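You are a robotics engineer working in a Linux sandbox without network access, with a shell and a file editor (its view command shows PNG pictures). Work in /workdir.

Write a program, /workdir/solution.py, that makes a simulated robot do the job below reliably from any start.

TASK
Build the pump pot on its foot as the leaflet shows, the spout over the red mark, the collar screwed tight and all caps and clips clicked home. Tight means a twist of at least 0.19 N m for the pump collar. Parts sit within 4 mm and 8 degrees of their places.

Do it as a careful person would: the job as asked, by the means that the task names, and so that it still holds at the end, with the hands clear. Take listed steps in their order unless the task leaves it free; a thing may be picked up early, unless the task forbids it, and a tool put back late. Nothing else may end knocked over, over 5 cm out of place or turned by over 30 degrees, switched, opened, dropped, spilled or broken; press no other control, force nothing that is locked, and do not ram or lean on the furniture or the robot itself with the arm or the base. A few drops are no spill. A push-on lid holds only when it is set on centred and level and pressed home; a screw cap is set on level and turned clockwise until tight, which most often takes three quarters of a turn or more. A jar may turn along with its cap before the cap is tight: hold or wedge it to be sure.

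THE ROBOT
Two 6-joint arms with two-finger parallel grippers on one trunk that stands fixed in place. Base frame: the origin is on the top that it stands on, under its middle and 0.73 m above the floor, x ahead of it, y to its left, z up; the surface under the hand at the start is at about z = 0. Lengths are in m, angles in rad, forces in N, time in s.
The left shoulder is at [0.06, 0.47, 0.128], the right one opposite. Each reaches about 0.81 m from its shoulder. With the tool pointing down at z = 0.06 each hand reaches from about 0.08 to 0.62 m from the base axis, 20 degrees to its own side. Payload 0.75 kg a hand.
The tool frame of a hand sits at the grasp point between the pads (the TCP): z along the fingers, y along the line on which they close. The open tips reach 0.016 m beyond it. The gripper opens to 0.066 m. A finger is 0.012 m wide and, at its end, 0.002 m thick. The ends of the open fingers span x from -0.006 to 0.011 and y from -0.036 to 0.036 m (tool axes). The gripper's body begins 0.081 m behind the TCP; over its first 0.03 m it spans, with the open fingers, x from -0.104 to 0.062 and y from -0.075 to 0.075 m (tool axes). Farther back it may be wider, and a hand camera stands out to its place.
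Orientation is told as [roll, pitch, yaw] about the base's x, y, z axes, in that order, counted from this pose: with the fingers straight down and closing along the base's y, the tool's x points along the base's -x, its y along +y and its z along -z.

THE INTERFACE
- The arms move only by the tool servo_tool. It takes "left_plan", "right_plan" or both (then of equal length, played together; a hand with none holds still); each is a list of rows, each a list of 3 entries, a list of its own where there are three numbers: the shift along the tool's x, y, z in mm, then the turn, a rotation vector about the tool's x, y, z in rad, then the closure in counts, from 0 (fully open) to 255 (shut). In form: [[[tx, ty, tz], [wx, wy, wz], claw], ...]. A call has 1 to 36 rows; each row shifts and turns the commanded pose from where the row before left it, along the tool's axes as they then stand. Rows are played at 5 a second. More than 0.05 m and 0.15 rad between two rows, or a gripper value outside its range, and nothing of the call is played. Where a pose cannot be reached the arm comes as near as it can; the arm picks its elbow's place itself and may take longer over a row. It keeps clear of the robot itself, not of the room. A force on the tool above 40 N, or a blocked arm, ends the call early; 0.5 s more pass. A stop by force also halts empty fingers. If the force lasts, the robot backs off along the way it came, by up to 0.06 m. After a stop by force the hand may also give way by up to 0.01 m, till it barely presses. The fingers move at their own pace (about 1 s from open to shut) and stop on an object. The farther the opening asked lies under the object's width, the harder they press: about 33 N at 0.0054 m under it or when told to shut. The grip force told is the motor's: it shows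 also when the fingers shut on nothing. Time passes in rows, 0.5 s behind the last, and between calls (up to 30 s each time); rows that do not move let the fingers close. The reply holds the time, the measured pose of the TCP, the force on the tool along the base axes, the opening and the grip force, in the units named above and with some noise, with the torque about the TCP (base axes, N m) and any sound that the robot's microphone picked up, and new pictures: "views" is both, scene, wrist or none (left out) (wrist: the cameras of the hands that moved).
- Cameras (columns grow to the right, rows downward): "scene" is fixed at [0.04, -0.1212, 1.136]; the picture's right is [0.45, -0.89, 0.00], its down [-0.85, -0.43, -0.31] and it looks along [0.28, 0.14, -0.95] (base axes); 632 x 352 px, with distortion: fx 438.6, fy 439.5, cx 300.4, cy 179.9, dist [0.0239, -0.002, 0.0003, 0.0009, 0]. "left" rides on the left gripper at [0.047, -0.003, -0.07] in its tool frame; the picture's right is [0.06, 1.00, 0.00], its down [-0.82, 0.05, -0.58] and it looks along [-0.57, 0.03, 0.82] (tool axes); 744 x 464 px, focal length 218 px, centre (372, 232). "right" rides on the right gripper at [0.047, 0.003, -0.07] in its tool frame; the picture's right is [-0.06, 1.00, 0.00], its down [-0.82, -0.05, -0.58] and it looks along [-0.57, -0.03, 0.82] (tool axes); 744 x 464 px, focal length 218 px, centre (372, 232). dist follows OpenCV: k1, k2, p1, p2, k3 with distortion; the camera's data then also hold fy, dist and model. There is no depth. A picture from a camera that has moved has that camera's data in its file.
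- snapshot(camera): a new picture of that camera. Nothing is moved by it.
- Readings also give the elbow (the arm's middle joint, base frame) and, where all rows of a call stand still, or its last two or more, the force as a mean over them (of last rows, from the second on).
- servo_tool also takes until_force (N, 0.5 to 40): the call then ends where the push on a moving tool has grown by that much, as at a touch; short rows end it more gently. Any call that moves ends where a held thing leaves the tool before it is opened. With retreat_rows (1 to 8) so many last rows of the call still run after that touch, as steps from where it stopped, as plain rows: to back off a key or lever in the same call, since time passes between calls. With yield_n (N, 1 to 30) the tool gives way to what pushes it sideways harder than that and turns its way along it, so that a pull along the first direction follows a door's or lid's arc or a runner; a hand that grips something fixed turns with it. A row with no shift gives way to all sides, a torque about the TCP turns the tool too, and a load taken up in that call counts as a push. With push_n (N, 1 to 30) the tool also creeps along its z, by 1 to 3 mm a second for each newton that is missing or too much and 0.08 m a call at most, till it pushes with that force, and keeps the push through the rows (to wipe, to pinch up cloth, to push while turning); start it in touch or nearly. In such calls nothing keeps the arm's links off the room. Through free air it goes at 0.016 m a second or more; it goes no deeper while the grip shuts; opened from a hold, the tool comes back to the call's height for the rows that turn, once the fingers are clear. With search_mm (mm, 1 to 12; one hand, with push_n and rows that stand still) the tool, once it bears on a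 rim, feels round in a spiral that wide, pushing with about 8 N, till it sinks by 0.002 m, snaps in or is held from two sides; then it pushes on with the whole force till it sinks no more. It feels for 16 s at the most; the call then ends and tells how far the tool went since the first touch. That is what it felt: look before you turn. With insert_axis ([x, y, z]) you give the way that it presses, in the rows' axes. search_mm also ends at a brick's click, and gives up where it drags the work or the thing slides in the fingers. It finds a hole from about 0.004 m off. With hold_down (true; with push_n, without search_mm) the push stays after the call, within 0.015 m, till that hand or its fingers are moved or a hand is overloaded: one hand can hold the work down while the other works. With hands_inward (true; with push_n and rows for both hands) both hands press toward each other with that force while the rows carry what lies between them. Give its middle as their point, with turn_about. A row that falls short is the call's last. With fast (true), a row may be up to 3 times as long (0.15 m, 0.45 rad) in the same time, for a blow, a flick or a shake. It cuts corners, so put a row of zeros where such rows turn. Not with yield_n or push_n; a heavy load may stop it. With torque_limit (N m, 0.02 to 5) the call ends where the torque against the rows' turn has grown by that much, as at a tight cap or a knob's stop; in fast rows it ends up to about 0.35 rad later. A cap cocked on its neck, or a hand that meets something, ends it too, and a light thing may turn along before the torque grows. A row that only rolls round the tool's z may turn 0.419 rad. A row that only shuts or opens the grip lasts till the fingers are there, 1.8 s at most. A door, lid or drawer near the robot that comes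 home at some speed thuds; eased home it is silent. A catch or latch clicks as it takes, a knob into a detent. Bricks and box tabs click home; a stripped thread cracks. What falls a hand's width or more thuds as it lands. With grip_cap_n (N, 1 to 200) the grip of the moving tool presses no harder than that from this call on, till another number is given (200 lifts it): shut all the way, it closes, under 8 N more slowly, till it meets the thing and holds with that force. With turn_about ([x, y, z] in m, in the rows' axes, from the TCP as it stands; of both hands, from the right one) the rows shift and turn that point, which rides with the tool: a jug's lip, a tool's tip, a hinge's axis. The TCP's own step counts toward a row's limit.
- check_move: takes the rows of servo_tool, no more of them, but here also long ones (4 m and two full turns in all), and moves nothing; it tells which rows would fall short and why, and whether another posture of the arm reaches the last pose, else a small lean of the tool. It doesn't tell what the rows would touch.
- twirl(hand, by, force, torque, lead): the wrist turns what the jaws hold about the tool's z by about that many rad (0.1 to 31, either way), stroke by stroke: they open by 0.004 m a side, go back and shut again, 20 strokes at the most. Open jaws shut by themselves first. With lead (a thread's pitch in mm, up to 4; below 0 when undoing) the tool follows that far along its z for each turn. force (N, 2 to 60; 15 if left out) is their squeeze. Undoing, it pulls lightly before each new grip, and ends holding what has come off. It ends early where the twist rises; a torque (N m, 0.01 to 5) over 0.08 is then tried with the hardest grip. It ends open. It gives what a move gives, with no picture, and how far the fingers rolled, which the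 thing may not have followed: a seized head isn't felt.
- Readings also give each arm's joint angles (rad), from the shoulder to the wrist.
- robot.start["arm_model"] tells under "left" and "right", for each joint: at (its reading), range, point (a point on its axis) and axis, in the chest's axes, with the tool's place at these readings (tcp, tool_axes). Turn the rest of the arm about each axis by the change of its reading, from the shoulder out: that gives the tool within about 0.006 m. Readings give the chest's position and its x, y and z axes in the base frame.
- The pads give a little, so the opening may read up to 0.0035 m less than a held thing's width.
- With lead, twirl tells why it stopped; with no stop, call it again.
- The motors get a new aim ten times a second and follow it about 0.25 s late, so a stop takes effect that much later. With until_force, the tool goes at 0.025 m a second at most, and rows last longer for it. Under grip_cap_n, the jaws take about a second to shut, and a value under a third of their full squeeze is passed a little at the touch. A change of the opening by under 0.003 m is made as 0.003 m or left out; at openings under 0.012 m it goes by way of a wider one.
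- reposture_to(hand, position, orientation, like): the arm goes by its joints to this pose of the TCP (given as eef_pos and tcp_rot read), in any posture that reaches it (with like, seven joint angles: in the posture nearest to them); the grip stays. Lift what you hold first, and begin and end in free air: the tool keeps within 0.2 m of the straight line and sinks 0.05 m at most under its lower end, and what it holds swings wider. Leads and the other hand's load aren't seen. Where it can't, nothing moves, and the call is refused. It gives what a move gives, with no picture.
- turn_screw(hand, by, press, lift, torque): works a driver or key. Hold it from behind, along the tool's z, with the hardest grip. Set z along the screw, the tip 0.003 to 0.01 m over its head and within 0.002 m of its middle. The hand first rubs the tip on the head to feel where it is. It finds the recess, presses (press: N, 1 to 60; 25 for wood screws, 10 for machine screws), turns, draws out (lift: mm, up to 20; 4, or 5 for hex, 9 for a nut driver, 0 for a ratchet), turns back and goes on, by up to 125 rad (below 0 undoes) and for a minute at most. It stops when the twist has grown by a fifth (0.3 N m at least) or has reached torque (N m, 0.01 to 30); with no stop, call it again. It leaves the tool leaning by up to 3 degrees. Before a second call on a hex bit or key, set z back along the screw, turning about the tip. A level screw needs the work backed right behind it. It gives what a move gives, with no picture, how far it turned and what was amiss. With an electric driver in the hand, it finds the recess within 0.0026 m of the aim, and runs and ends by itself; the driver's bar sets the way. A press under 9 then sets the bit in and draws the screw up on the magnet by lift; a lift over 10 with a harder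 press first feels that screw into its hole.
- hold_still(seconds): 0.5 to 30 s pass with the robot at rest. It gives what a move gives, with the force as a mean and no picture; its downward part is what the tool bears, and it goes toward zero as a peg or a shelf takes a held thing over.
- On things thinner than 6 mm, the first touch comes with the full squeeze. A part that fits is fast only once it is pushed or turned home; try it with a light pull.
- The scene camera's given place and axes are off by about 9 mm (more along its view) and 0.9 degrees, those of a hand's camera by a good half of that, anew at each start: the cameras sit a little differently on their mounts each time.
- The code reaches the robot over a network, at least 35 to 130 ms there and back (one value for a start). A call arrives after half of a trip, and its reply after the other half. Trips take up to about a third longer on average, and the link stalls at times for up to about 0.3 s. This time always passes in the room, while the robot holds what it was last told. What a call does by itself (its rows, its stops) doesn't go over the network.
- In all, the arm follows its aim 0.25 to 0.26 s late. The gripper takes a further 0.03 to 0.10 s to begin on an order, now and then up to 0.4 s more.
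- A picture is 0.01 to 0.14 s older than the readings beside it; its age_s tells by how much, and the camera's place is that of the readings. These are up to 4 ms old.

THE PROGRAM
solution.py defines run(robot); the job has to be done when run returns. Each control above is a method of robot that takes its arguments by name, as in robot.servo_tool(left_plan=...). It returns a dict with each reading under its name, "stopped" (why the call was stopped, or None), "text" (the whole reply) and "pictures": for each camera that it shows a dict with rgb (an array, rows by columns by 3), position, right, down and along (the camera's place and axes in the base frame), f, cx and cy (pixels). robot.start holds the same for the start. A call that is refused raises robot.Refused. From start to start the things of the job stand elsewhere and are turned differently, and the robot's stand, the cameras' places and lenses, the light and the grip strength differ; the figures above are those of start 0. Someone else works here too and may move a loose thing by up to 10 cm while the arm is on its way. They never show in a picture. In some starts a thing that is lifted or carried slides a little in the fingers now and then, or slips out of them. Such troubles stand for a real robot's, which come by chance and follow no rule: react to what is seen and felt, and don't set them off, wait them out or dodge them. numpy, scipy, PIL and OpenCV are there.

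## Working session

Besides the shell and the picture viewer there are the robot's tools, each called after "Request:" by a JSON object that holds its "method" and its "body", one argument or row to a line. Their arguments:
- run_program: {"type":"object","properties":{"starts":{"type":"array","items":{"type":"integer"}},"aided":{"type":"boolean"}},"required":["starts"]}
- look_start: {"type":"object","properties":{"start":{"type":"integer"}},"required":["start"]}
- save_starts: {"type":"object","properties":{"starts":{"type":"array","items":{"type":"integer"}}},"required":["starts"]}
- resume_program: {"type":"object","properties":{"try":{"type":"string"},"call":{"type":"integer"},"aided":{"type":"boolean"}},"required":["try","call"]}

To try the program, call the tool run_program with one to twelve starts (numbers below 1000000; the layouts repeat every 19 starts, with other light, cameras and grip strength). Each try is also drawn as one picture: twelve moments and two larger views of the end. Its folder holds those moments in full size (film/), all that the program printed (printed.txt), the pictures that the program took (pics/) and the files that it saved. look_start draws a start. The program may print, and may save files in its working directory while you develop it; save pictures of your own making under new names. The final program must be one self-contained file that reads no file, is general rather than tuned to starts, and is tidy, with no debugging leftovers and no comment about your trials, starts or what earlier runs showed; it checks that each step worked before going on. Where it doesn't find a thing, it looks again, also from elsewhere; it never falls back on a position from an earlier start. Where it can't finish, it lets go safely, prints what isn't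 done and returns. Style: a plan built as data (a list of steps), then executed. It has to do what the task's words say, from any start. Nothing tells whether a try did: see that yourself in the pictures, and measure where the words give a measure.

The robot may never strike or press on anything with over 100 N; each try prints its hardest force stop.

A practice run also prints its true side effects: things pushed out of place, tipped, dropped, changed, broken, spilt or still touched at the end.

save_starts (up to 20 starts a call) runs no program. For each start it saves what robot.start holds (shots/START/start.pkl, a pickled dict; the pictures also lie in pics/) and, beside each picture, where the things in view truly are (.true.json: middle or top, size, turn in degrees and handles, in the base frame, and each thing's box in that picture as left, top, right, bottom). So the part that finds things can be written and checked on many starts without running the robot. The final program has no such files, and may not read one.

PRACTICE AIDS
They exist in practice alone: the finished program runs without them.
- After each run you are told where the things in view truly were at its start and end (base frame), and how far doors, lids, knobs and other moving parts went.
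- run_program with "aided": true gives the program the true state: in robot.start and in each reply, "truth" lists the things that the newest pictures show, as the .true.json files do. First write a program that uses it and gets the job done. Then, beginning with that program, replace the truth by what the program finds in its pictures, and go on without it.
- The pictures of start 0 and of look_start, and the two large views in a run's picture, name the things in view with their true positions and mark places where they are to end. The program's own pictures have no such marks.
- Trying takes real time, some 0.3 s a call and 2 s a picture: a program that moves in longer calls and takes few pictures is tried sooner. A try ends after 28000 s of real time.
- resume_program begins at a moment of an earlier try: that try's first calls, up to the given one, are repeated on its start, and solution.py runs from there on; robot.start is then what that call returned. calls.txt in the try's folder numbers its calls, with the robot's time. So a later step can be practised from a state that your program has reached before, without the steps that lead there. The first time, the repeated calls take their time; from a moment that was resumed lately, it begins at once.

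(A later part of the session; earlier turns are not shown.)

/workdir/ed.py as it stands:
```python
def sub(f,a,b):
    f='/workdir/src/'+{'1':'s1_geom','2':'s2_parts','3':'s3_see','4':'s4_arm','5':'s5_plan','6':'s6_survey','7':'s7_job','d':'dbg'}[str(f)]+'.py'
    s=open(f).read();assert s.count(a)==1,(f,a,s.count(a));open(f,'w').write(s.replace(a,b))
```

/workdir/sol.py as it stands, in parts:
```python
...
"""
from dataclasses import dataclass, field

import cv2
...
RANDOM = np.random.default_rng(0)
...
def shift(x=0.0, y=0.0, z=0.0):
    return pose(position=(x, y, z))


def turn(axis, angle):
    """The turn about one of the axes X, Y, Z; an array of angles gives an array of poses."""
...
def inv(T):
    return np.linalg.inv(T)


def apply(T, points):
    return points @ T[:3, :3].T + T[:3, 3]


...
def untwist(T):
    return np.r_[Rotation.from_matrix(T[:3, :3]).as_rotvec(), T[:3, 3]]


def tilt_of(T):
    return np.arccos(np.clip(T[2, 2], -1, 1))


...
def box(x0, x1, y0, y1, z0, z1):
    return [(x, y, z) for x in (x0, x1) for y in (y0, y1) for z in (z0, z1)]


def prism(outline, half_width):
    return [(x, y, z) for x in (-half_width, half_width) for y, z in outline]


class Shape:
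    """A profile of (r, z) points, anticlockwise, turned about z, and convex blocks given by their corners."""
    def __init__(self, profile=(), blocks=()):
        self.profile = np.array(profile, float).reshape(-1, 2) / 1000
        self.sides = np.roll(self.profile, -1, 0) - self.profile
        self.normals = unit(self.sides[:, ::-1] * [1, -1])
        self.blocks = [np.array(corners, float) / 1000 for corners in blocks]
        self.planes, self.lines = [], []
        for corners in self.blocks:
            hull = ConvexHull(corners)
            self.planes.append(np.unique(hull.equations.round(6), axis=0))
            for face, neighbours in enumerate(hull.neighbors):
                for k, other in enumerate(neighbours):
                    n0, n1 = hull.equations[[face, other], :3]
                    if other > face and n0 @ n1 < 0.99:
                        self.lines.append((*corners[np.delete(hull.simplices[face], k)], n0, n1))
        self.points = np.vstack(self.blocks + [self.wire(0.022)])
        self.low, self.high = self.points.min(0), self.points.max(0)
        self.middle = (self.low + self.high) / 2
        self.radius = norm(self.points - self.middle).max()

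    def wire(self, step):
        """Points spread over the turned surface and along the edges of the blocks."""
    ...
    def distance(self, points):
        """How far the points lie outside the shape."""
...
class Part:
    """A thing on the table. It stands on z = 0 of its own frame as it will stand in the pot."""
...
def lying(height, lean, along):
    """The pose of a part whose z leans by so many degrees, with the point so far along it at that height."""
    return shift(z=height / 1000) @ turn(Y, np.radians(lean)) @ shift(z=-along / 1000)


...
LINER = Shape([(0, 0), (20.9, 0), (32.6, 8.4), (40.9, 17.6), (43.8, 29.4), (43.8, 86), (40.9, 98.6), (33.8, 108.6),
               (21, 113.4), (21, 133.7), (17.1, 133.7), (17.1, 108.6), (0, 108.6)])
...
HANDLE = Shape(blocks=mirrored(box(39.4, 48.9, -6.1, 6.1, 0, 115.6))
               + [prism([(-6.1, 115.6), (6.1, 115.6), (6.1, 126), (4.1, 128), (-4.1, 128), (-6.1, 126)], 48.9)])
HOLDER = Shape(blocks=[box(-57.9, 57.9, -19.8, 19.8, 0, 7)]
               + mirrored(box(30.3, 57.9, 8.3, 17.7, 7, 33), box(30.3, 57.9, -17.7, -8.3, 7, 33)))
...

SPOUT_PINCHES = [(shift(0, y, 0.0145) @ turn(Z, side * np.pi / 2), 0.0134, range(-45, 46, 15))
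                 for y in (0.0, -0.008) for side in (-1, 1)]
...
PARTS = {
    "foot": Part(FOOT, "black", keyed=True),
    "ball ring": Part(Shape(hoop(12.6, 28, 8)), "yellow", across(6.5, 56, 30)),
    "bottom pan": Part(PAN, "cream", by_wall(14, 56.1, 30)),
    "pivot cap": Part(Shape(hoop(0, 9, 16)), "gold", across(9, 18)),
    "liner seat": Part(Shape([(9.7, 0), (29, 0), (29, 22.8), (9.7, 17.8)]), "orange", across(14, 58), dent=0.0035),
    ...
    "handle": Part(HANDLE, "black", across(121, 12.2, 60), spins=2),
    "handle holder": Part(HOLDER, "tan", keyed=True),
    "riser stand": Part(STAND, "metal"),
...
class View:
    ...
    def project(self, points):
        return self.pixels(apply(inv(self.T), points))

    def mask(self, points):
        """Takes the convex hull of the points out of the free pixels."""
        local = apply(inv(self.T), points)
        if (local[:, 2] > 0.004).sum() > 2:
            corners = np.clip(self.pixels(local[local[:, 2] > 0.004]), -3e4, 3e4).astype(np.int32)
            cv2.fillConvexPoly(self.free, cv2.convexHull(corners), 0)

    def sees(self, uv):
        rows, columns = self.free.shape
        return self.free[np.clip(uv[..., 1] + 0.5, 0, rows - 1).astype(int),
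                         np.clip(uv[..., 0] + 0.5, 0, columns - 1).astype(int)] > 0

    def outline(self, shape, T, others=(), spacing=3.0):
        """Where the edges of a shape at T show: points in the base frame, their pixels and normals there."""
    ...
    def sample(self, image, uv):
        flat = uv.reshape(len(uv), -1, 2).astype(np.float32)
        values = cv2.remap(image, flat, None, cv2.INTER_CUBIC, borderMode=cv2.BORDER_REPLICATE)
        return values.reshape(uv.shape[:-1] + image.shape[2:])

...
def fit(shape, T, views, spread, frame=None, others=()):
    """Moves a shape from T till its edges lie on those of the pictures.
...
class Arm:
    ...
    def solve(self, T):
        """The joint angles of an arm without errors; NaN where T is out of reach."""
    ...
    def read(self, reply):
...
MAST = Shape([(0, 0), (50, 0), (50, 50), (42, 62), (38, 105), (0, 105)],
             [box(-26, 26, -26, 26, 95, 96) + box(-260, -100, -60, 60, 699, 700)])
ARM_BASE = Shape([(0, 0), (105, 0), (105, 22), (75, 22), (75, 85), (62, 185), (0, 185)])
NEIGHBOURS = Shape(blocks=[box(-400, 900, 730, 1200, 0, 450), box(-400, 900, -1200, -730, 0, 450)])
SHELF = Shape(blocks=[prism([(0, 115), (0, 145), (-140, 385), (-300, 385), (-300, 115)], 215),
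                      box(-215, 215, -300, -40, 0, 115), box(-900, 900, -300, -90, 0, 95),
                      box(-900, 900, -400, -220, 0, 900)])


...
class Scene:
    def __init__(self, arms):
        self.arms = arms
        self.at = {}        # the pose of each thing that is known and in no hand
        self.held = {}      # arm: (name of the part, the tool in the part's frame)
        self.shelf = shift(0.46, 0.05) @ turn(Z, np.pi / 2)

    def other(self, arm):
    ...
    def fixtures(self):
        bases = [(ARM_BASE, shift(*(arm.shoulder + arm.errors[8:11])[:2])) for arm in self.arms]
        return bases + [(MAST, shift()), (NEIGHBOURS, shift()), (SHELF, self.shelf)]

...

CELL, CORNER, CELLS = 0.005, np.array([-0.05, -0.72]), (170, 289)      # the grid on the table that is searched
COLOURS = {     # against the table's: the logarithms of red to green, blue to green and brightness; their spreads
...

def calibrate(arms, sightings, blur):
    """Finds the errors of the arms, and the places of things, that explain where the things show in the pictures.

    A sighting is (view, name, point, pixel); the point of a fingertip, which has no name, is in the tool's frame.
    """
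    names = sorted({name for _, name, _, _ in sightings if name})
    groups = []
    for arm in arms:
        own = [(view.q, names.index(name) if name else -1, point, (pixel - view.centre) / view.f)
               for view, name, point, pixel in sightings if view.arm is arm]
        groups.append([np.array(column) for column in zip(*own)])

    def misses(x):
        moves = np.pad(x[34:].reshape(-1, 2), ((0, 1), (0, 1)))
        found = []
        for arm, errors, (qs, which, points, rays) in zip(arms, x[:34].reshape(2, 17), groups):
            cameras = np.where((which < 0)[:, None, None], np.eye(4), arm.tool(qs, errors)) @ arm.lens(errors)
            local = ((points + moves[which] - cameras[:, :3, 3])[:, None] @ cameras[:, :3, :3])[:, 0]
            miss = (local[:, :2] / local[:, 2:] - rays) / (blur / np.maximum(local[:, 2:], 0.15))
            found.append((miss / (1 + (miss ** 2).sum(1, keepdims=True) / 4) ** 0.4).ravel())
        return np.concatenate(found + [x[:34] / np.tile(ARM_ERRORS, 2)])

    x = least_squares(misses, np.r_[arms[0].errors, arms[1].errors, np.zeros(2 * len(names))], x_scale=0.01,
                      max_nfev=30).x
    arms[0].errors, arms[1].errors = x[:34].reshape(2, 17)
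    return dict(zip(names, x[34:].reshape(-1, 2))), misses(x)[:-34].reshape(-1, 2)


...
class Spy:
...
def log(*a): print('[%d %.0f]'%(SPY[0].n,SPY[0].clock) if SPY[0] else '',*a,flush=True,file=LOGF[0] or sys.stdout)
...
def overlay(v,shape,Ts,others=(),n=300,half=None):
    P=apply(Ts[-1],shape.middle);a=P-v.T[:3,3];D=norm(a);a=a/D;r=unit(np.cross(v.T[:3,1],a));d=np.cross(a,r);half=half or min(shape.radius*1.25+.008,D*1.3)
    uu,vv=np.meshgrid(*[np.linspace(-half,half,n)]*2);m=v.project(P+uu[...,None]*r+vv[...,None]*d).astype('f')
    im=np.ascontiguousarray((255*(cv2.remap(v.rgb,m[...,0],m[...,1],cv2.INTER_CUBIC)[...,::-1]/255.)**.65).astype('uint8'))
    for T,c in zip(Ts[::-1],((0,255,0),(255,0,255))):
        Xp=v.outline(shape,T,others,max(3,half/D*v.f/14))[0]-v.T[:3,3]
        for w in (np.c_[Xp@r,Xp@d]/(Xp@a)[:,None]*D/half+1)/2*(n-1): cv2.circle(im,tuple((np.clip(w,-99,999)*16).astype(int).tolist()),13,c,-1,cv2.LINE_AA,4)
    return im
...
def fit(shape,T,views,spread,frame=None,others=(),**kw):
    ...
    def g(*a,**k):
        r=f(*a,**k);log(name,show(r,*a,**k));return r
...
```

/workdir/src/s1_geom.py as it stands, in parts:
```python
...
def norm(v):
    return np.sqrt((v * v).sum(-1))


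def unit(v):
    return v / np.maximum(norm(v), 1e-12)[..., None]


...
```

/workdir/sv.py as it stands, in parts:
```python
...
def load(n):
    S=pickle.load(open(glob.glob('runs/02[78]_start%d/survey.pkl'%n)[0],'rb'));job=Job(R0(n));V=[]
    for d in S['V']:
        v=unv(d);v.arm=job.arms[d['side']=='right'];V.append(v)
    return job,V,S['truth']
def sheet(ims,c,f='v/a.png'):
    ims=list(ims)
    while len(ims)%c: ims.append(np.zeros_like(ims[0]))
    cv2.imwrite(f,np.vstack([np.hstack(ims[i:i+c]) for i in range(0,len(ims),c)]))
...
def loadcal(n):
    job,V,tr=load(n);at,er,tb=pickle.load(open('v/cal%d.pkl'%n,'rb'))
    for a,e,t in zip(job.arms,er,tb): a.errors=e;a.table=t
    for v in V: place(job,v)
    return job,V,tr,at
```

View /workdir/v/a.png

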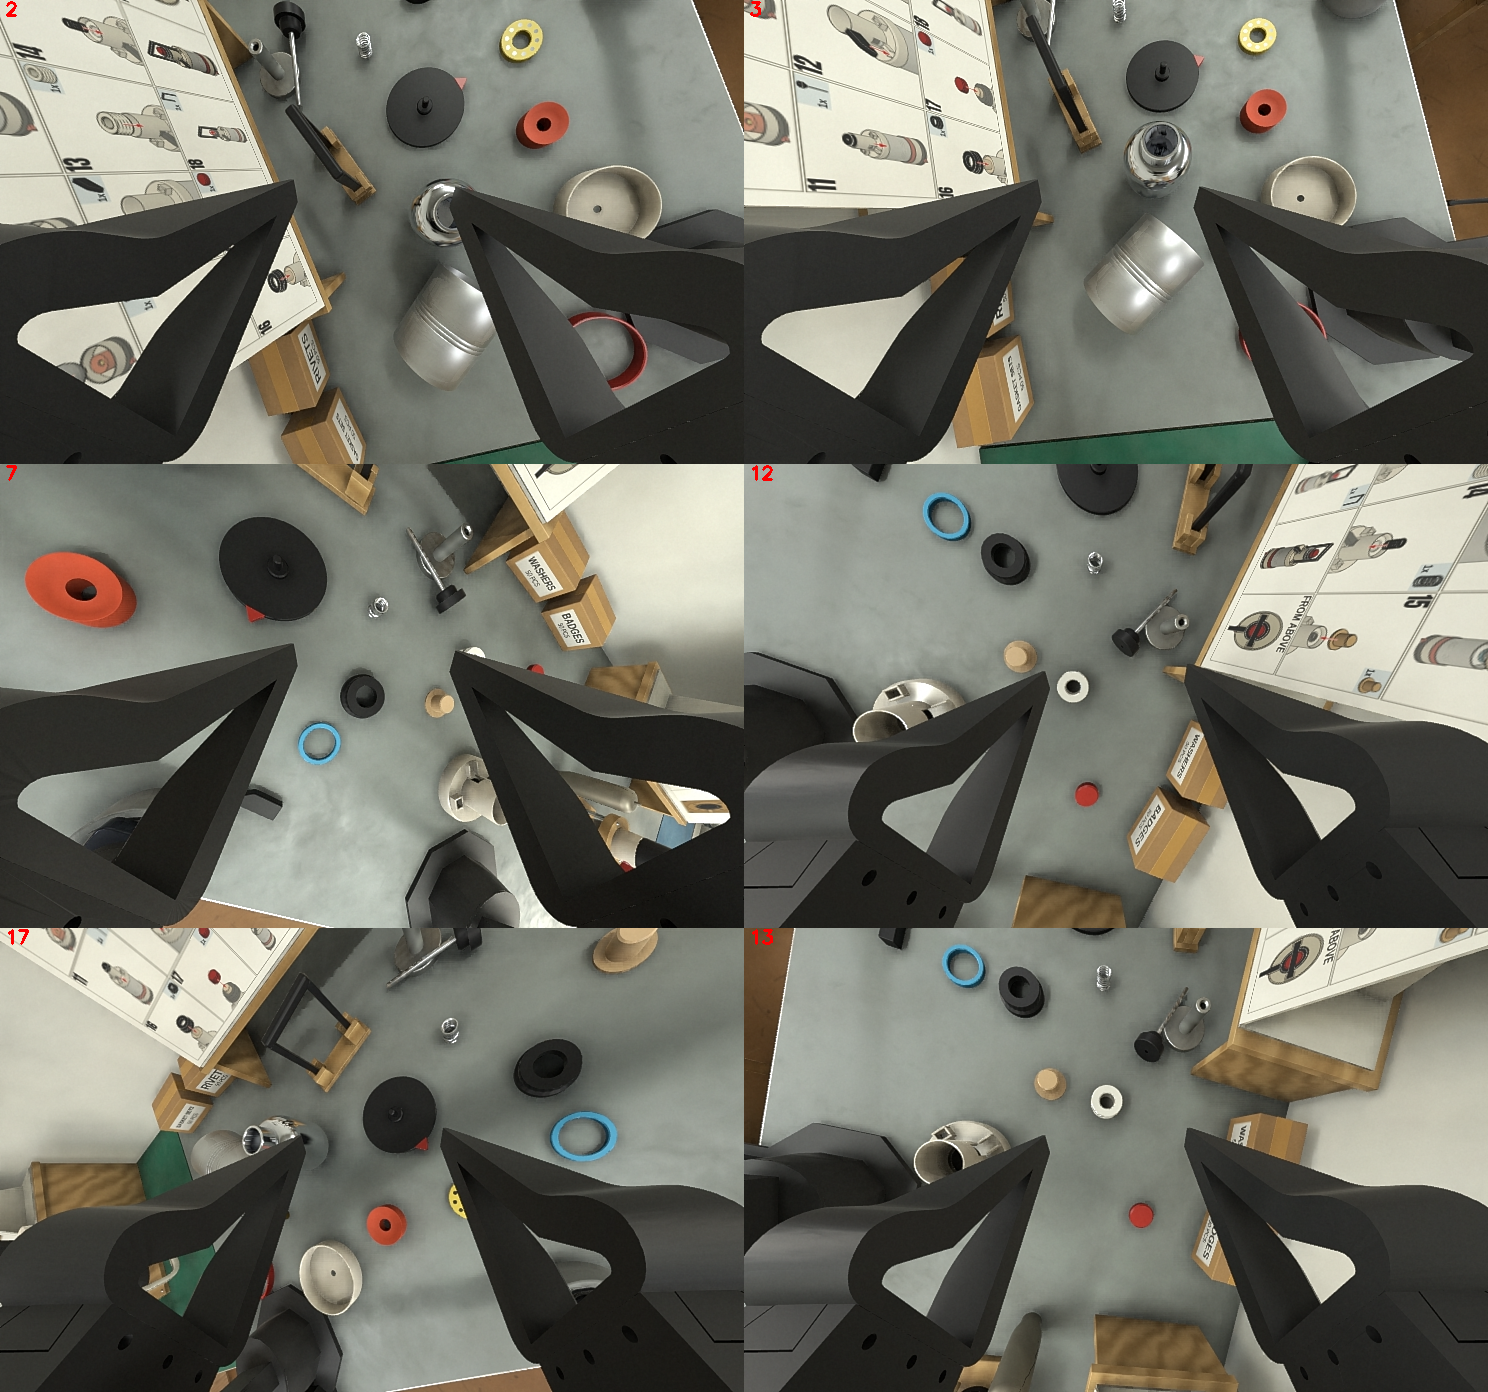

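```bash
cd /workdir && cat > t.py <<'E'
from sv import *
job,V,tr,at=loadcal(1)
def tri(name,*obs):
    A=np.zeros((3,3));b=np.zeros(3)
    for k,u,v in obs:
        w=V[k];d=unit(w.T[:3,:3]@np.r_[(np.array([u,v])-w.centre)/w.f,1]);M=np.eye(3)-np.outer(d,d);A+=M;b+=M@w.T[:3,3]
    p=np.linalg.solve(A,b);print(name,p*1e3,[round(norm(V[k].project(p)-[u,v]),1) for k,u,v in obs])
def onz(name,k,u,v,z=0):
    w=V[k];d=w.T[:3,:3]@np.r_[(np.array([u,v])-w.centre)/w.f,1];print(name,(w.T[:3,3]+d*(z-w.T[2,3])/d[2])*1e3)
tri('R cheek bot',(7,467,107),(12,422,208),(13,448,145))
tri('R top',(7,548,83),(13,494,107))
tri('R leaf',(7,552,58),(13,509,97),(12,459,201))
tri('L top',(2,330,307),(17,198,148))
tri('L leaf',(2,320,308),(17,193,139))
tri('L cheek bot',(2,342,277),(17,270,158),(3,309,220))
onz('R top back',13,634,158,.135);onz('wall',12,425,405);onz('wall',13,490,372)
onz('bin',13,352,387);onz('bin',12,283,412);onz('bin',13,470,395)
onz('carton',12,385,385);onz('carton',12,413,322);onz('carton',12,423,310);onz('carton',2,330,388);onz('carton',2,367,440)
onz('bottle',13,284,390)
E
python t.py; grep -c . v/all.txt; head -c 1500 v/all.txt; python - <<'E'
import json,glob
for n in range(19):
    o={}
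    for f in glob.glob('/workdir/shots/%d/pics/*.true.json'%n):
        d=json.load(open(f))
        for t in (d if isinstance(d,list) else d.get('things',d)):
            if any(k in t['name'] for k in('leaflet','carton','cracked','jug','shelf','stand')): o[t['name']]=(t.get('centre') or t.get('top'),t.get('yaw'))
    print(n,o)
E
```

```text
R cheek bot [ 555.9 -152.9    0.1] [np.float64(0.1), np.float64(1.3), np.float64(1.4)]
R top [ 533.2 -166.3  135.7] [np.float64(9.6), np.float64(9.5)]
R leaf [ 544.9 -148.1  139.8] [np.float64(4.6), np.float64(7.5), np.float64(4.8)]
L top [528.1 281.3 135.8] [np.float64(3.7), np.float64(2.7)]
L leaf [536.9 275.7 143. ] [np.float64(2.7), np.float64(2.0)]
L cheek bot [553.2 272.8  -3.8] [np.float64(1.7), np.float64(0.4), np.float64(1.3)]
R top back [ 740.2 -164.   135. ]
wall [ 755.7 -519.     0. ]
wall [ 740.  -543.9    0. ]
bin [ 483.1 -606.1    0. ]
bin [ 484.1 -606.6    0. ]
bin [ 710.6 -593.9    0. ]
carton [ 650.1 -499.8    0. ]
carton [ 643.6 -357.7    0. ]
carton [ 651.5 -328.2    0. ]
carton [658.1 458.1   0. ]
carton [629.3 570.6   0. ]
bottle [ 369.1 -625.7    0. ]
321
dict_keys(['stopped', 'text', 'clock', 'left_eef_pos', 'left_tcp_rot', 'left_force', 'left_ft_torque', 'left_width', 'left_gripper_force', 'left_joint angles', 'left_elbow', 'right_eef_pos', 'right_tcp_rot', 'right_force', 'right_ft_torque', 'right_width', 'right_gripper_force', 'right_joint angles', 'right_elbow', 'chest position', 'chest axes', 'pictures', 'arm_model'])
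turntable foot 19
    0 [0.263, 0.023, 0.016] [0.12, 0.132, 0.032] -89.0 0 [0.0, 0.032] 
    1 [0.312, 0.067, 0.016] [0.12, 0.132, 0.032] -81.0 0 [0.0, 0.032] 
    2 [0.253, 0.091, 0.016] [0.12, 0.132, 0.032] -14.0 0 [0.0, 0.032] 
    3 [0.345, 0.061, 0.016] [0.12, 0.132, 0.032] -87.0 0 [0.0, 0.032] 
    4 [0.306, 0.064, 0.016] [0.12, 0.132, 0.032] -171.0 0 [0.0, 0.032] 
    5 [0.309, 0.025, 0.016] [0.12, 0.132, 0.032] -92.0 0 [0.0, 0.032] 
    6 [0.317, 0.06, 0.016] [0.12, 0.132, 0.032] -90.0 0 [0.0, 0.032] 
    7 [0.344, 0.195, 0.016] [0.12, 0.132, 0.032] 76.0 0 [0.0, 0.032] 
    8 [0.349, -0.029, 0.016] [0.12, 0.132, 0.032] -1.0 0 [0.0, 0.032] 
    9 [0.295, 0.113, 0.016] [0.12, 0.132, 0.032] -93.0 0 [0.0, 0.032] 
    10 [0.316, 0.006, 0.016] [0.12, 0.132, 0.032] -88.0 0 [0.0, 0.032] 
    11 [0.343, -0.028, 0.016] [0.12, 0.132, 0.032] -77.0 0 [0.0, 0.032] 
    12 [0.331, 0.076, 0.016] [0.12, 0.132, 0.032] -174.0 0 [0.0, 0.032] 
    13 [0.248, -0.066, 0.016] [0.12, 0.132, 0.032] -68.0 0 [0.0, 0.032] 
    14 [0.324, 0.069, 0.016] [0.12, 0.132, 0.032] -83.0 0 [0.0, 0.032] 
    15 [0.278, -0.044, 0.016] [0.120 {}
1 {}
2 {}
3 {}
4 {}
5 {}
6 {}
7 {}
8 {}
9 {}
10 {}
11 {}
12 {}
13 {}
14 {}
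15 {}
16 {}
17 {}
18 {}
```

```bash
cd /workdir && python - <<'E'
from ed import sub
sub(1,"from dataclasses import dataclass, field\n","from copy import copy\nfrom dataclasses import dataclass\n")
sub(2,'''SPOUT_PINCHES = [(shift(0, y''','''SHELF = Shape(blocks=[box(0, 210, -224, 224, 124, 136), box(24, 210, -218, -206, 0, 124), box(24, 210, 206, 218, 0, 124),
                      [(x + back, y, z) for x, z in ((12, 139), (160, 396)) for y in (-210, 210) for back in (0, 4)]])

SPOUT_PINCHES = [(shift(0, y''')
sub(2,'''Part(HOLDER, "tan", keyed=True),''','''Part(HOLDER, "wood", keyed=True),\n    "shelf": Part(SHELF, "white"),''')
s=open('src/s6_survey.py').read()
a=s.index('CELL, CORNER');b=s.index('def calibrate')
s=s[:a]+'''CELL = 0.004
GRID = np.dstack(np.meshgrid(np.arange(-0.06, 0.8, CELL), np.arange(-0.74, 0.74, CELL), indexing="ij"))
COLOURS = {     # ranges of hue, saturation and brightness, all against the table's colour
    "yellow": ((-88, -74), (0.22, 1.8), (-1.2, 0.9)),
    "gold": ((-84, -64), (0.25, 1.8), (-1.6, 0.9)),
    "orange": ((-27, -11), (0.55, 1.5), (-1.7, 0.5)),
    "red": ((-11, 7), (0.4, 1.5), (-1.7, 0.5)),
    "blue": ((145, 168), (0.33, 1.1), (-1.3, 0.7)),
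    "tan": ((-60, -40), (0.17, 0.4), (-0.8, 0.8)),
    "wood": ((-68, -48), (0.28, 0.9), (-1.2, 0.6)),
    "cream": ((-70, 25), (0.035, 0.19), (-0.8, 0.9)),
    "white": ((-999, 999), (-0.1, 0.1), (0.25, 1.3)),
    "black": ((-999, 999), (-0.14, 0.14), (-2.4, -0.5)),
    "metal": ((-999, 999), (-0.17, 0.17), (-1.2, 1.3)),
}
ARM_ERRORS = np.r_[np.full(6, 0.03), np.full(2, 0.006), np.full(3, 0.004), np.full(3, 0.01), np.full(3, 0.005)]


def likeness(rgb, table, colour):
    """How well each pixel has that colour, from 0 to 1."""
    red, green, blue = np.moveaxis(np.log((rgb + np.float32(10)) / (table + 10).astype(np.float32)), -1, 0)
    warm, cool = red - green, blue - green
    values = np.degrees(np.arctan2(cool, warm)), np.hypot(warm, cool), (red + green + blue) / 3
    squares = [((2 * value - low - high) / (high - low)) ** 2 for value, (low, high) in zip(values, COLOURS[colour])]
    return 1 / (1 + sum(square * square * square * square for square in squares))


def table_colour(views):
    spots = np.c_[RANDOM.uniform((0.1, -0.35), (0.5, 0.35), (2000, 2)), np.zeros(2000)]
    pixels = [view.project(spots) for view in views]
    return np.median(np.vstack([view.sample(view.rgb, uv)[view.sees(uv)] for view, uv in zip(views, pixels)]), 0)


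def evidence(view, colour):
    """A picture that is bright where a thing of that colour may be. Metal shows by its edges and glints."""
    image = likeness(view.rgb, view.arm.table, colour)
    if colour == "metal":
        grey = cv2.GaussianBlur(np.log(view.rgb[..., 1] + np.float32(20)), (0, 0), 0.8)
        slope = np.hypot(*np.gradient(grey))
        image = cv2.GaussianBlur(image * np.clip(slope / 0.06 - 0.15, 0, 1), (0, 0), 1.2)
    return image


def score_maps(views, colour, shape, poses):
    """For each pose, moved to each cell of the grid: how much more evidence there is on the shape than round it."""
    on = shape.wire(shape.radius / 10)
    off = RANDOM.uniform(shape.low - 0.015, shape.high + 0.015, (5000, 3))
    on, off = on[RANDOM.permutation(len(on))[:80]], off[abs(shape.distance(off) - 0.012) < 0.004]
    off = off[apply(poses[0], off)[:, 2] > 0][:80]
    images = [np.dstack([evidence(view, colour) * view.free, view.free]).astype(np.float32) for view in views]
    layers = {}

    def layer(k):
        total = np.zeros(GRID.shape, np.float32)
        plane = np.array([[0, CELL, GRID[0, 0, 0]], [CELL, 0, GRID[0, 0, 1]], [0, 0, k * CELL], [0, 0, 1]])
        for view, image in zip(views, images):
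            lens = np.array([[view.f, 0, view.centre[0]], [0, view.f, view.centre[1]], [0, 0, 1]])
            H = lens @ inv(view.T)[:3] @ plane
            depth = H[2, 0] * np.arange(GRID.shape[1]) + H[2, 1] * np.arange(len(GRID))[:, None] + H[2, 2]
            weight = (depth > 0.03) / (1 + (depth / 0.4) ** 2)
            total += cv2.warpPerspective(image, H, GRID.shape[1::-1], flags=cv2.WARP_INVERSE_MAP) * weight[..., None]
        return total[..., 0] / (total[..., 1] + 0.15)

    def mean_at(points):
        total = 0
        for i, j, k in np.rint(points / CELL).astype(int):
            layers[k] = layers[k] if k in layers else layer(k)
            total = total + np.roll(layers[k], (-i, -j), (0, 1))
        return total / len(points)

    return np.array([mean_at(apply(T, on)) - mean_at(apply(T, off)) for T in poses])


def best_views(views, shape, T, count=4):
    """The pictures that show most of a shape at T."""
    points = apply(T, shape.points)
    worth = [view.sees(view.project(points)).mean() ** 2 / (0.1 + norm(view.T[:3, 3] - points.mean(0))) for view in views]
    return [views[k] for k in np.argsort(worth)[::-1][:count] if worth[k] > 0.1]


def colour_share(part, T, views, others=()):
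    """How much of what shows of a part at T has the part's colour."""
    shares = [np.zeros(1)]
    for view in views:
        _, uv, normals, _ = view.outline(part.shape, T, others)
        if len(uv):
            colours = view.sample(view.rgb, uv[:, None] + normals[:, None] * np.array([[-2.5], [-1], [0.5]]))
            shares.append(likeness(colours, view.arm.table, part.colour).max(1))
    return np.concatenate(shares).mean()


def search(name, views, region):
    """Looks for a part on those cells of the grid that the region holds; gives the fits, the best first."""
    part = PARTS[name]
    poses = [turn(Z, yaw) @ rest for rest in part.rests
             for yaw in (np.arange(24) * np.pi / 12 if tilt_of(rest) > 0.1 or part.spins < 3 else [0.0])]
    scores = score_maps(views, part.colour, part.shape, poses) * region
    fits, top = [], scores.max()
    while len(fits) < 8 and scores.max() > 0.55 * top > 0:
        k, i, j = np.unravel_index(scores.argmax(), scores.shape)
        T = shift(*GRID[i, j]) @ poses[k]
        found = fit(part.shape, T, best_views(views, part.shape, T), [0.01, 0.01, 0.12, 0.005, 0.005, 0.001])
        found.colour, found.score = colour_share(part, found.T, best_views(views, part.shape, T)), scores.max()
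        fits.append(found)
        alike = [norm(untwist(inv(poses[k]) @ other)[:3]) < 0.5 for other in poses]
        scores[np.array(alike)[:, None, None] & (norm(GRID - GRID[i, j]) < 0.016)] = 0
    return sorted(fits, key=lambda found: -found.match * found.colour * found.score ** 0.5)


'''+s[b:]
open('src/s6_survey.py','w').write(s)
sub(2,'Part(HOLDER, "wood", keyed=True)','Part(HOLDER, "wood", spins=2)')
sub(3,'''    def sees(self, uv):''','''    def without(self, things):
        """The same view with the pixels of these things taken out."""
        view = copy(self)
        view.free = np.ones_like(self.free)
        for shape, T in things:
            for piece in shape.pieces:
                view.mask(apply(T, piece))
        view.free = self.free & cv2.erode(view.free, np.ones((5, 5), np.uint8))
        return view

    def sees(self, uv):''')
sub(1,'''        self.low, self.high =''','''        ring = turn(Z, np.arange(16) * np.pi / 8)[:, :3, :3]
        self.pieces = self.blocks + [(ring @ [[r0, r1], [0, 0], [z0, z1]]).swapaxes(1, 2).reshape(-1, 3) for (r0, z0), (r1, z1)
                                     in zip(self.profile, self.profile + self.sides) if z1 > z0]
        self.low, self.high =''')
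sub(5,'''SHELF = Shape(blocks=[prism([(0, 115), (0, 145), (-140, 385), (-300, 385), (-300, 115)], 215),
                      box(-215, 215, -300, -40, 0, 115), box(-900, 900, -300, -90, 0, 95),
                      box(-900, 900, -400, -220, 0, 900)])
''','')
sub(5,'''NEIGHBOURS = Shape(blocks=[box(-400, 900, 730, 1200, 0, 450), box(-400, 900, -1200, -730, 0, 450)])''',
'''ROOM = Shape(blocks=[box(205, 400, -1200, 1200, 0, 900), box(95, 210, -600, 560, 0, 80), box(-70, 210, -1200, -655, 0, 450),
                     box(-700, 0, -1200, -745, 0, 300), box(-195, -135, -750, -660, 0, 145),
                     box(-700, 210, 610, 1200, 0, 400)])      # wall, cartons and the neighbours' things, from the shelf''')
sub(5,'(NEIGHBOURS, shift()), (SHELF, self.shelf)]','(ROOM, self.at["shelf"])]')
sub(5,'''        self.shelf = shift(0.46, 0.05) @ turn(Z, np.pi / 2)\n''','')
E
cat src/s[0-9]*.py src/dbg.py > sol.py
cat > t.py <<'E'
from sv import *
np.set_printoptions(precision=1,suppress=True,linewidth=200)
ORDER=['shelf','neck seal','liner seat','trim band','press cap','ball ring','pivot cap','foot','push plate','handle holder','bottom pan','shoulder','bellows','collar','glass liner','steel jacket','riser tube','spout','riser stand','spring']
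for n in map(int,sys.argv[1:]):
    job,V,tr,at0=loadcal(n);sc=job.scene;print('==',n);ims=[]
    region=(GRID[...,0]>0)&(GRID[...,0]<.64)&(abs(GRID[...,1])<.7)
    fx=[(ARM_BASE, shift(*(arm.shoulder + arm.errors[8:11])[:2])) for arm in job.arms]+[(MAST,shift())]
    W=[v.without(fx) for v in V]
    for name in ORDER:
        t0=time.time();F=search(name,W,region);f=F[0];sc.at[name]=f.T;sh=PARTS[name].shape;mid=apply(f.T,sh.middle)
        e=norm(mid[:2]-tr[name]['centre'][:2])*1e3 if name in tr else -1
        oth=[g for g in F if norm(apply(g.T,sh.middle)-mid)>.015]
        print('%-14s'%name,'%s e%5.1f'%('BAD' if e>10 else '   ',e),'s%.2f m%.2f c%.2f n%d'%(f.score,f.match,f.colour,f.count),mid*1e3,'next',['s%.2f m%.2f c%.2f'%(g.score,g.match,g.colour) for g in oth[:1]],'%.1fs'%(time.time()-t0))
        im=overlay(best_views(W,sh,f.T)[0],sh,[f.T],n=148);ims.append(im)
        new=[(sh,f.T)]
        if name=='shelf':
            new.append((ROOM,f.T));region&=ROOM.distance(apply(inv(f.T),np.dstack([GRID,GRID[...,0]*0+.01]).reshape(-1,3))).reshape(region.shape)>0
        if name=='handle holder': new.append((HANDLE,f.T@shift(z=.007)))
        W=[w.without(new) for w in W]
    sheet(ims,10,'v/d%d.png'%n)
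E
python t.py 1 7; python -c "
import cv2,numpy as np
cv2.imwrite('v/a.png',np.vstack([cv2.imread('v/d%d.png'%n) for n in (1,7)]))"
```

```text
== 1
shelf              e -1.0 s0.17 m0.19 c0.30 n475 [248.9 569.5 197.7] next ['s0.18 m0.23 c0.25'] 2.7s
neck seal      BAD e 46.0 s0.12 m0.15 c0.18 n581 [148.8 -54.3   4. ] next [] 0.5s
liner seat         e  3.5 s0.50 m0.86 c0.97 n361 [183.2 167.7  11.3] next [] 0.7s
trim band      BAD e478.5 s0.08 m0.16 c0.03 n818 [210.8  37.6   8.1] next ['s0.08 m0.15 c0.03'] 0.7s
press cap          e -1.0 s0.12 m0.50 c0.66 n15 [156.2 476.7   6.6] next ['s0.15 m0.40 c0.54'] 0.6sTraceback (most recent call last):
  File "/workdir/t.py", line 14, in <module>
    im=overlay(best_views(W,sh,f.T)[0],sh,[f.T],n=148);ims.append(im)
               ~~~~~~~~~~~~~~~~~~~~^^^
IndexError: list index out of range
[ WARN:0@0.009] global loadsave.cpp:275 findDecoder imread_('v/d1.png'): can't open/read file: check file path/integrity
[ WARN:0@0.009] global loadsave.cpp:275 findDecoder imread_('v/d7.png'): can't open/read file: check file path/integrity
Traceback (most recent call last):
  File "<string>", line 3, in <module>
    cv2.imwrite('v/a.png',np.vstack([cv2.imread('v/d%d.png'%n) for n in (1,7)]))
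    ~~~~~~~~~~~^^^^^^^^^^^^^^^^^^^^^^^^^^^^^^^^^^^^^^^^^^^^^^^^^^^^^^^^^^^^^^^^^
cv2.error: OpenCV(4.12.0) :-1: error: (-5:Bad argument) in function 'imwrite'
> Overload resolution failed:
>  - img data type = object is not supported
>  - Expected Ptr<cv::UMat> for argument 'img'
```

View /workdir/v/a.png

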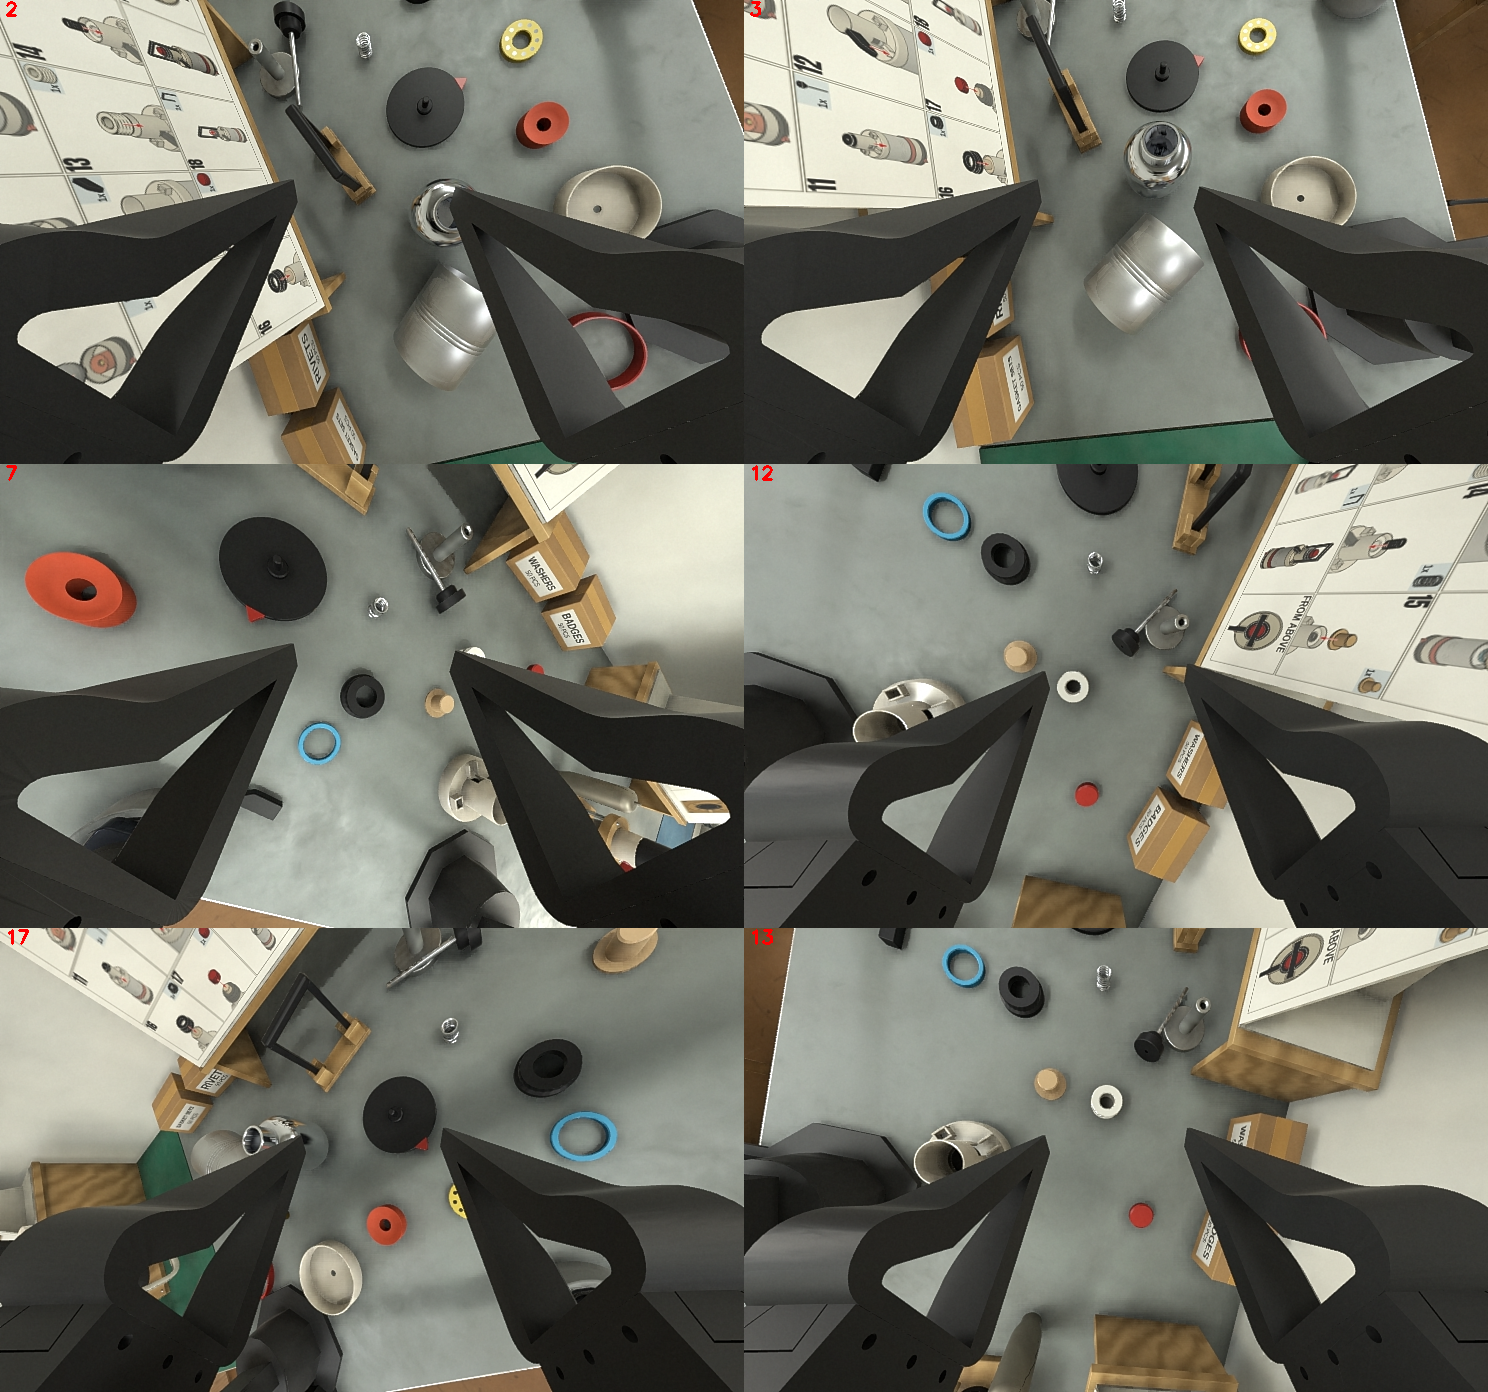

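```bash
cd /workdir && python - <<'E'
from ed import sub
sub(2,'''SHELF = Shape(blocks=[box(0, 210, -224, 224, 124, 136), box(24, 210, -218, -206, 0, 124), box(24, 210, 206, 218, 0, 124),
                      [(x + back, y, z) for x, z in ((12, 139), (160, 396)) for y in (-210, 210) for back in (0, 4)]])
''','''SHELF = Shape(blocks=[box(0, 12, -224, 224, 124, 136), box(24, 90, -218, -206, 0, 124), box(24, 90, 206, 218, 0, 124)])
''')
sub(2,'Part(SHELF, "white")','Part(SHELF, "wood")')
sub(5,'ROOM = Shape(','LEAFLET = Shape(blocks=[[(x, y, z) for x, z in ((6, 124), (6, 142), (155, 400), (210, 400), (210, 124)) for y in (-224, 224)]])\nROOM = Shape(')
sub(5,'(ROOM, self.at["shelf"])]','(ROOM, self.at["shelf"]), (LEAFLET, self.at["shelf"])]')
sub(1,'self.pieces = self.blocks + [','self.pieces = [np.linspace(b[:, None], b, 6).reshape(-1, 3) for b in self.blocks]\n        self.pieces += [')
s=open('t.py').read()
s=s.replace("F=search(name,W,region)","F=search(name,W,region&((GRID[...,0]>.45)&(abs(GRID[...,1])<.3)|(name!='shelf')))").replace("new.append((ROOM,f.T))","new.append((LEAFLET,f.T))").replace("best_views(W,sh,f.T)[0]","(best_views(W,sh,f.T)+W)[0]")
open('t.py','w').write(s)
E
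cat src/s[0-9]*.py src/dbg.py > sol.py; rm v/a.png; python t.py 1 7 && python -c "
import cv2,numpy as np
cv2.imwrite('v/a.png',np.vstack([cv2.imread('v/d%d.png'%n) for n in (1,7)]))"
```

```text
== 1
shelf              e -1.0 s0.21 m0.51 c0.61 n1158 [574.6  61.4  67.3] next ['s0.13 m0.43 c0.48'] 2.8s
neck seal          e  4.2 s0.53 m0.81 c0.99 n579 [170.  -98.1   3.6] next [] 0.5s
liner seat         e  3.5 s0.53 m0.86 c0.96 n361 [183.2 167.6  11.4] next [] 0.8s
trim band          e  2.4 s0.53 m0.82 c0.99 n1115 [221.6 514.2   8. ] next [] 0.6s
press cap          e -1.0 s0.67 m0.80 c1.00 n286 [ 519.3 -413.9    6.4] next [] 0.5s
ball ring          e  4.1 s0.49 m0.89 c0.91 n482 [162.8  40.3   4. ] next [] 0.5s
pivot cap          e  2.2 s0.58 m0.82 c0.99 n191 [289.1 367.3   7.7] next [] 0.5s
foot           BAD e 11.6 s0.33 m0.74 c0.93 n1210 [322.1  61.3  16.3] next ['s0.24 m0.14 c0.71'] 1.6s
push plate         e  4.9 s0.64 m0.74 c1.00 n483 [ 324.6 -233.6   14.1] next [] 0.7s
handle holder      e -1.0 s0.34 m0.72 c0.83 n763 [476.1  99.4  17.1] next ['s0.25 m0.47 c0.58'] 1.7s
bottom pan         e  3.8 s0.31 m0.79 c0.96 n1324 [149.2 310.9  14.5] next ['s0.31 m0.57 c0.92'] 1.5s
shoulder           e  5.9 s0.29 m0.63 c0.95 n1565 [ 234.7 -376.8   41.2] next ['s0.18 m0.27 c0.69'] 2.6s
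bellows            e  4.9 s0.51 m0.82 c0.93 n536 [ 417.9 -241.9   14. ] next [] 0.6s
collar             e  4.6 s0.47 m0.83 c0.99 n576 [ 257.4 -112.5   10.8] next [] 0.5s
glass liner        e  3.4 s0.21 m0.64 c0.99 n1095 [366.3 229.8  66.1] next ['s0.15 m0.28 c0.99'] 2.4s
steel jacket   BAD e 74.2 s0.13 m0.39 c1.00 n907 [469.5 419.9  53.8] next ['s0.12 m0.24 c1.00'] 2.4s
riser tube         e  5.2 s0.35 m0.70 c0.86 n577 [484.9 -89.8  13.3] next ['s0.35 m0.36 c0.70'] 1.4s
spout              e  5.0 s0.40 m0.87 c0.90 n186 [ 74.6 -74.    7.3] next ['s0.41 m0.31 c0.75'] 1.3s
riser stand        e -1.0 s0.18 m0.16 c0.77 n456 [ 614.5 -114.7   35. ] next ['s0.17 m0.12 c0.98'] 1.5s
spring             e  4.4 s0.54 m0.77 c1.00 n330 [372.3 -57.1  13.3] next ['s0.33 m0.34 c0.99'] 0.7s
== 7
shelf              e -1.0 s0.22 m0.54 c0.67 n1567 [570.4 161.   67.3] next ['s0.12 m0.46 c0.57'] 1.9s
neck seal          e  0.0 s0.53 m0.74 c0.99 n530 [ 132.  -281.     4.6] next [] 0.4s
liner seat         e  0.7 s0.49 m0.87 c0.99 n377 [476.7 298.6  11. ] next [] 0.4s
trim band          e  2.9 s0.39 m0.84 c0.88 n864 [136.3 632.2   8.1] next [] 0.4s
press cap          e -1.0 s0.68 m0.67 c0.99 n271 [ 563.6 -200.6    5.9] next [] 0.4s
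ball ring          e  0.6 s0.38 m0.80 c0.88 n504 [160.4 214.8   4.2] next [] 0.4s
pivot cap          e  0.6 s0.51 m0.82 c0.75 n179 [ 91.4 180.9   7.8] next [] 0.4s
foot               e  7.6 s0.33 m0.74 c0.92 n1071 [337.3 191.3  15.7] next ['s0.20 m0.13 c0.64'] 1.3s
push plate         e  0.5 s0.61 m0.67 c1.00 n461 [449.5 -62.1  13.7] next [] 0.6s
handle holder      e -1.0 s0.35 m0.71 c0.75 n770 [460.3 185.6  17.2] next ['s0.31 m0.50 c0.62'] 1.8s
bottom pan         e  1.4 s0.32 m0.80 c0.91 n1714 [290.6 386.1  14.8] next ['s0.28 m0.44 c0.72'] 1.6s
shoulder           e  0.8 s0.24 m0.64 c0.82 n1869 [177.2 -37.2  41.6] next ['s0.17 m0.17 c0.44'] 3.3s
bellows            e  0.5 s0.39 m0.68 c0.87 n479 [ 354.8 -210.5   14.2] next [] 0.6s
collar             e  0.1 s0.52 m0.63 c0.98 n558 [ 316.9 -337.    10.5] next [] 0.7s
glass liner        e  1.4 s0.26 m0.66 c0.99 n928 [454.5 434.3  66.3] next ['s0.17 m0.34 c0.97'] 2.6s
steel jacket   BAD e 21.6 s0.10 m0.31 c0.97 n879 [509.5 575.7  53.9] next ['s0.09 m0.16 c0.84'] 2.5s
riser tube         e  1.0 s0.36 m0.64 c0.81 n596 [ 381.  -143.1   13.7] next ['s0.36 m0.24 c0.71'] 1.8s
spout              e  2.9 s0.41 m0.46 c0.87 n217 [188.7  80.9   9. ] next ['s0.44 m0.35 c0.88'] 1.3s
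riser stand        e -1.0 s0.13 m0.67 c1.00 n880 [447.8  25.3  35.1] next ['s0.24 m0.11 c1.00'] 1.6s
spring             e  0.3 s0.43 m0.63 c1.00 n298 [ 482.3 -183.2   12.8] next ['s0.25 m0.65 c0.96'] 0.9s
```

```bash
cd /workdir && cat > t2.py <<'E'
from sv import *
ims=[]
for n,k in ((1,3),(7,9),(13,4),(16,4),(1,13),(7,13),(13,13),(16,13)):
    job,V,tr,at0=loadcal(n);v=V[k]
    c=np.log((cv2.GaussianBlur(v.rgb.astype('f'),(0,0),1)+10)/(v.arm.table+10));l=c.mean(2,keepdims=True)
    a=np.clip(128+(c-l)*1800,0,255).astype('uint8')[...,::-1];e=np.repeat((evidence(v,'metal')*255).clip(0,255).astype('uint8')[...,None],3,2)
    ims+=[cv2.resize(i[:370,130:630],(248,184),interpolation=cv2.INTER_AREA) for i in (v.rgb[...,::-1],a,e)]
sheet(ims,6)
E
python t2.py
```

```text
(no output)
```

View /workdir/v/a.png

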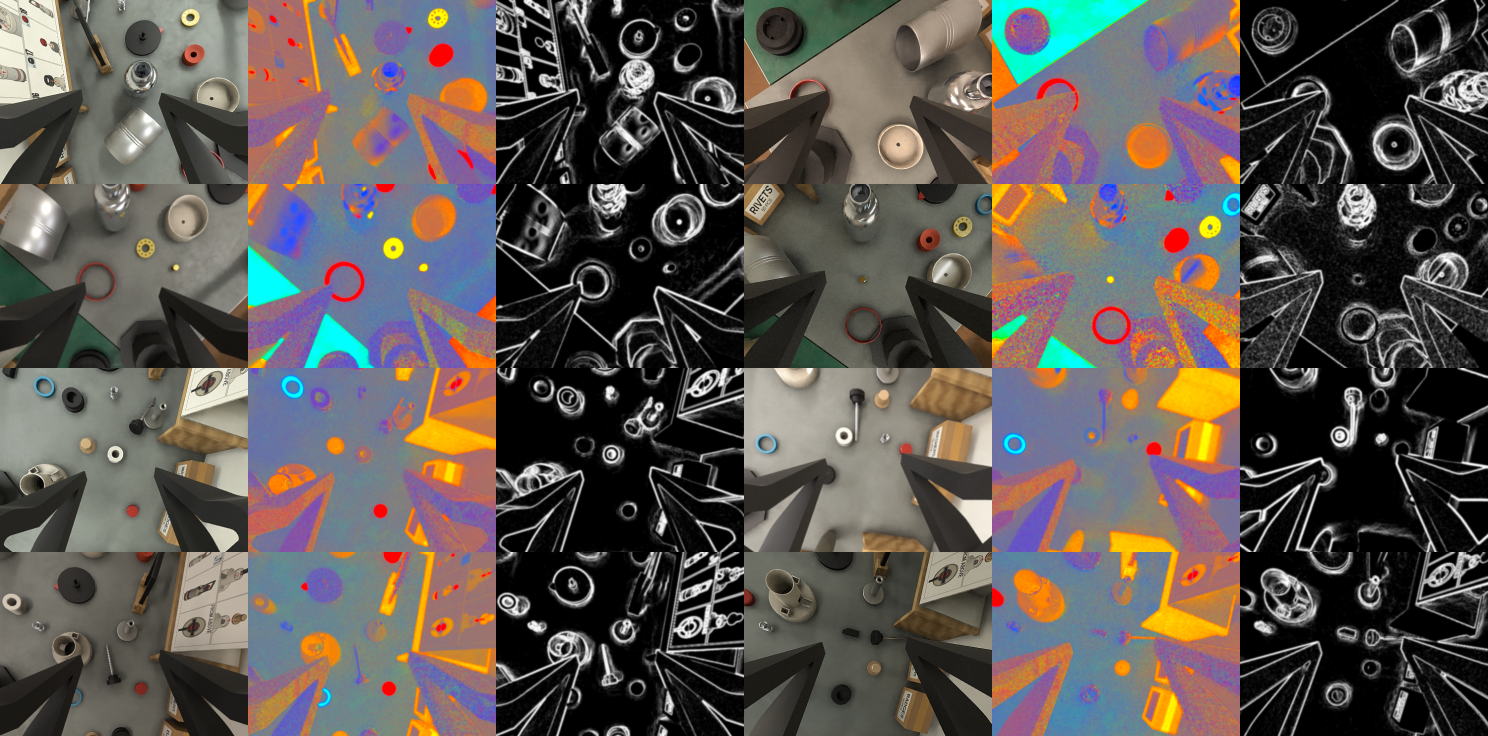

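```bash
cd /workdir && cat > t2.py <<'E'
from sv import *
ims=[];sh=PARTS['steel jacket'].shape
for n in (1,2,3,6,9,14):
    job,V,tr,at0=loadcal(n);c=np.array(tr['steel jacket']['centre'])+apply(at0['glass liner'],LINER.middle)-tr['glass liner']['centre']
    Ts=[shift(*c[:2])@turn(Z,a)@lying(54,90,65) for a in np.arange(10)*np.pi/10];W=best_views(V,sh,Ts[0])
    r=max((fit(sh,T,W,[.001,.001,.15,.003,.003,.001],None,[(LINER,at0['glass liner'])]) for T in Ts),key=lambda r:r.match);print(n,r.match)
    for v in W[:2]:
        eye=apply(inv(r.T),v.T[:3,3]);b=np.arctan2(eye[1],eye[0]);z,a=np.meshgrid(np.arange(-10,140,.25)/1e3,b+np.linspace(-.8,.8,100))
        m=v.project(apply(r.T,np.dstack([.054*np.cos(a),.054*np.sin(a),z]))).astype('f');im=np.ascontiguousarray(cv2.remap(v.rgb,m[...,0],m[...,1],cv2.INTER_CUBIC)[...,::-1])
        for k in range(0,131,5): cv2.line(im,(40+4*k,0),(40+4*k,12 if k%65==0 else 5),(0,0,255))
        ims.append(im)
sheet(ims,2)
E
python t2.py
```

```text
1 0.6731743509062648
2 0.7508802559997065
3 0.715596350201598
6 0.5243981443955206
9 0.7033873600243462
14 0.7655800217871137
```

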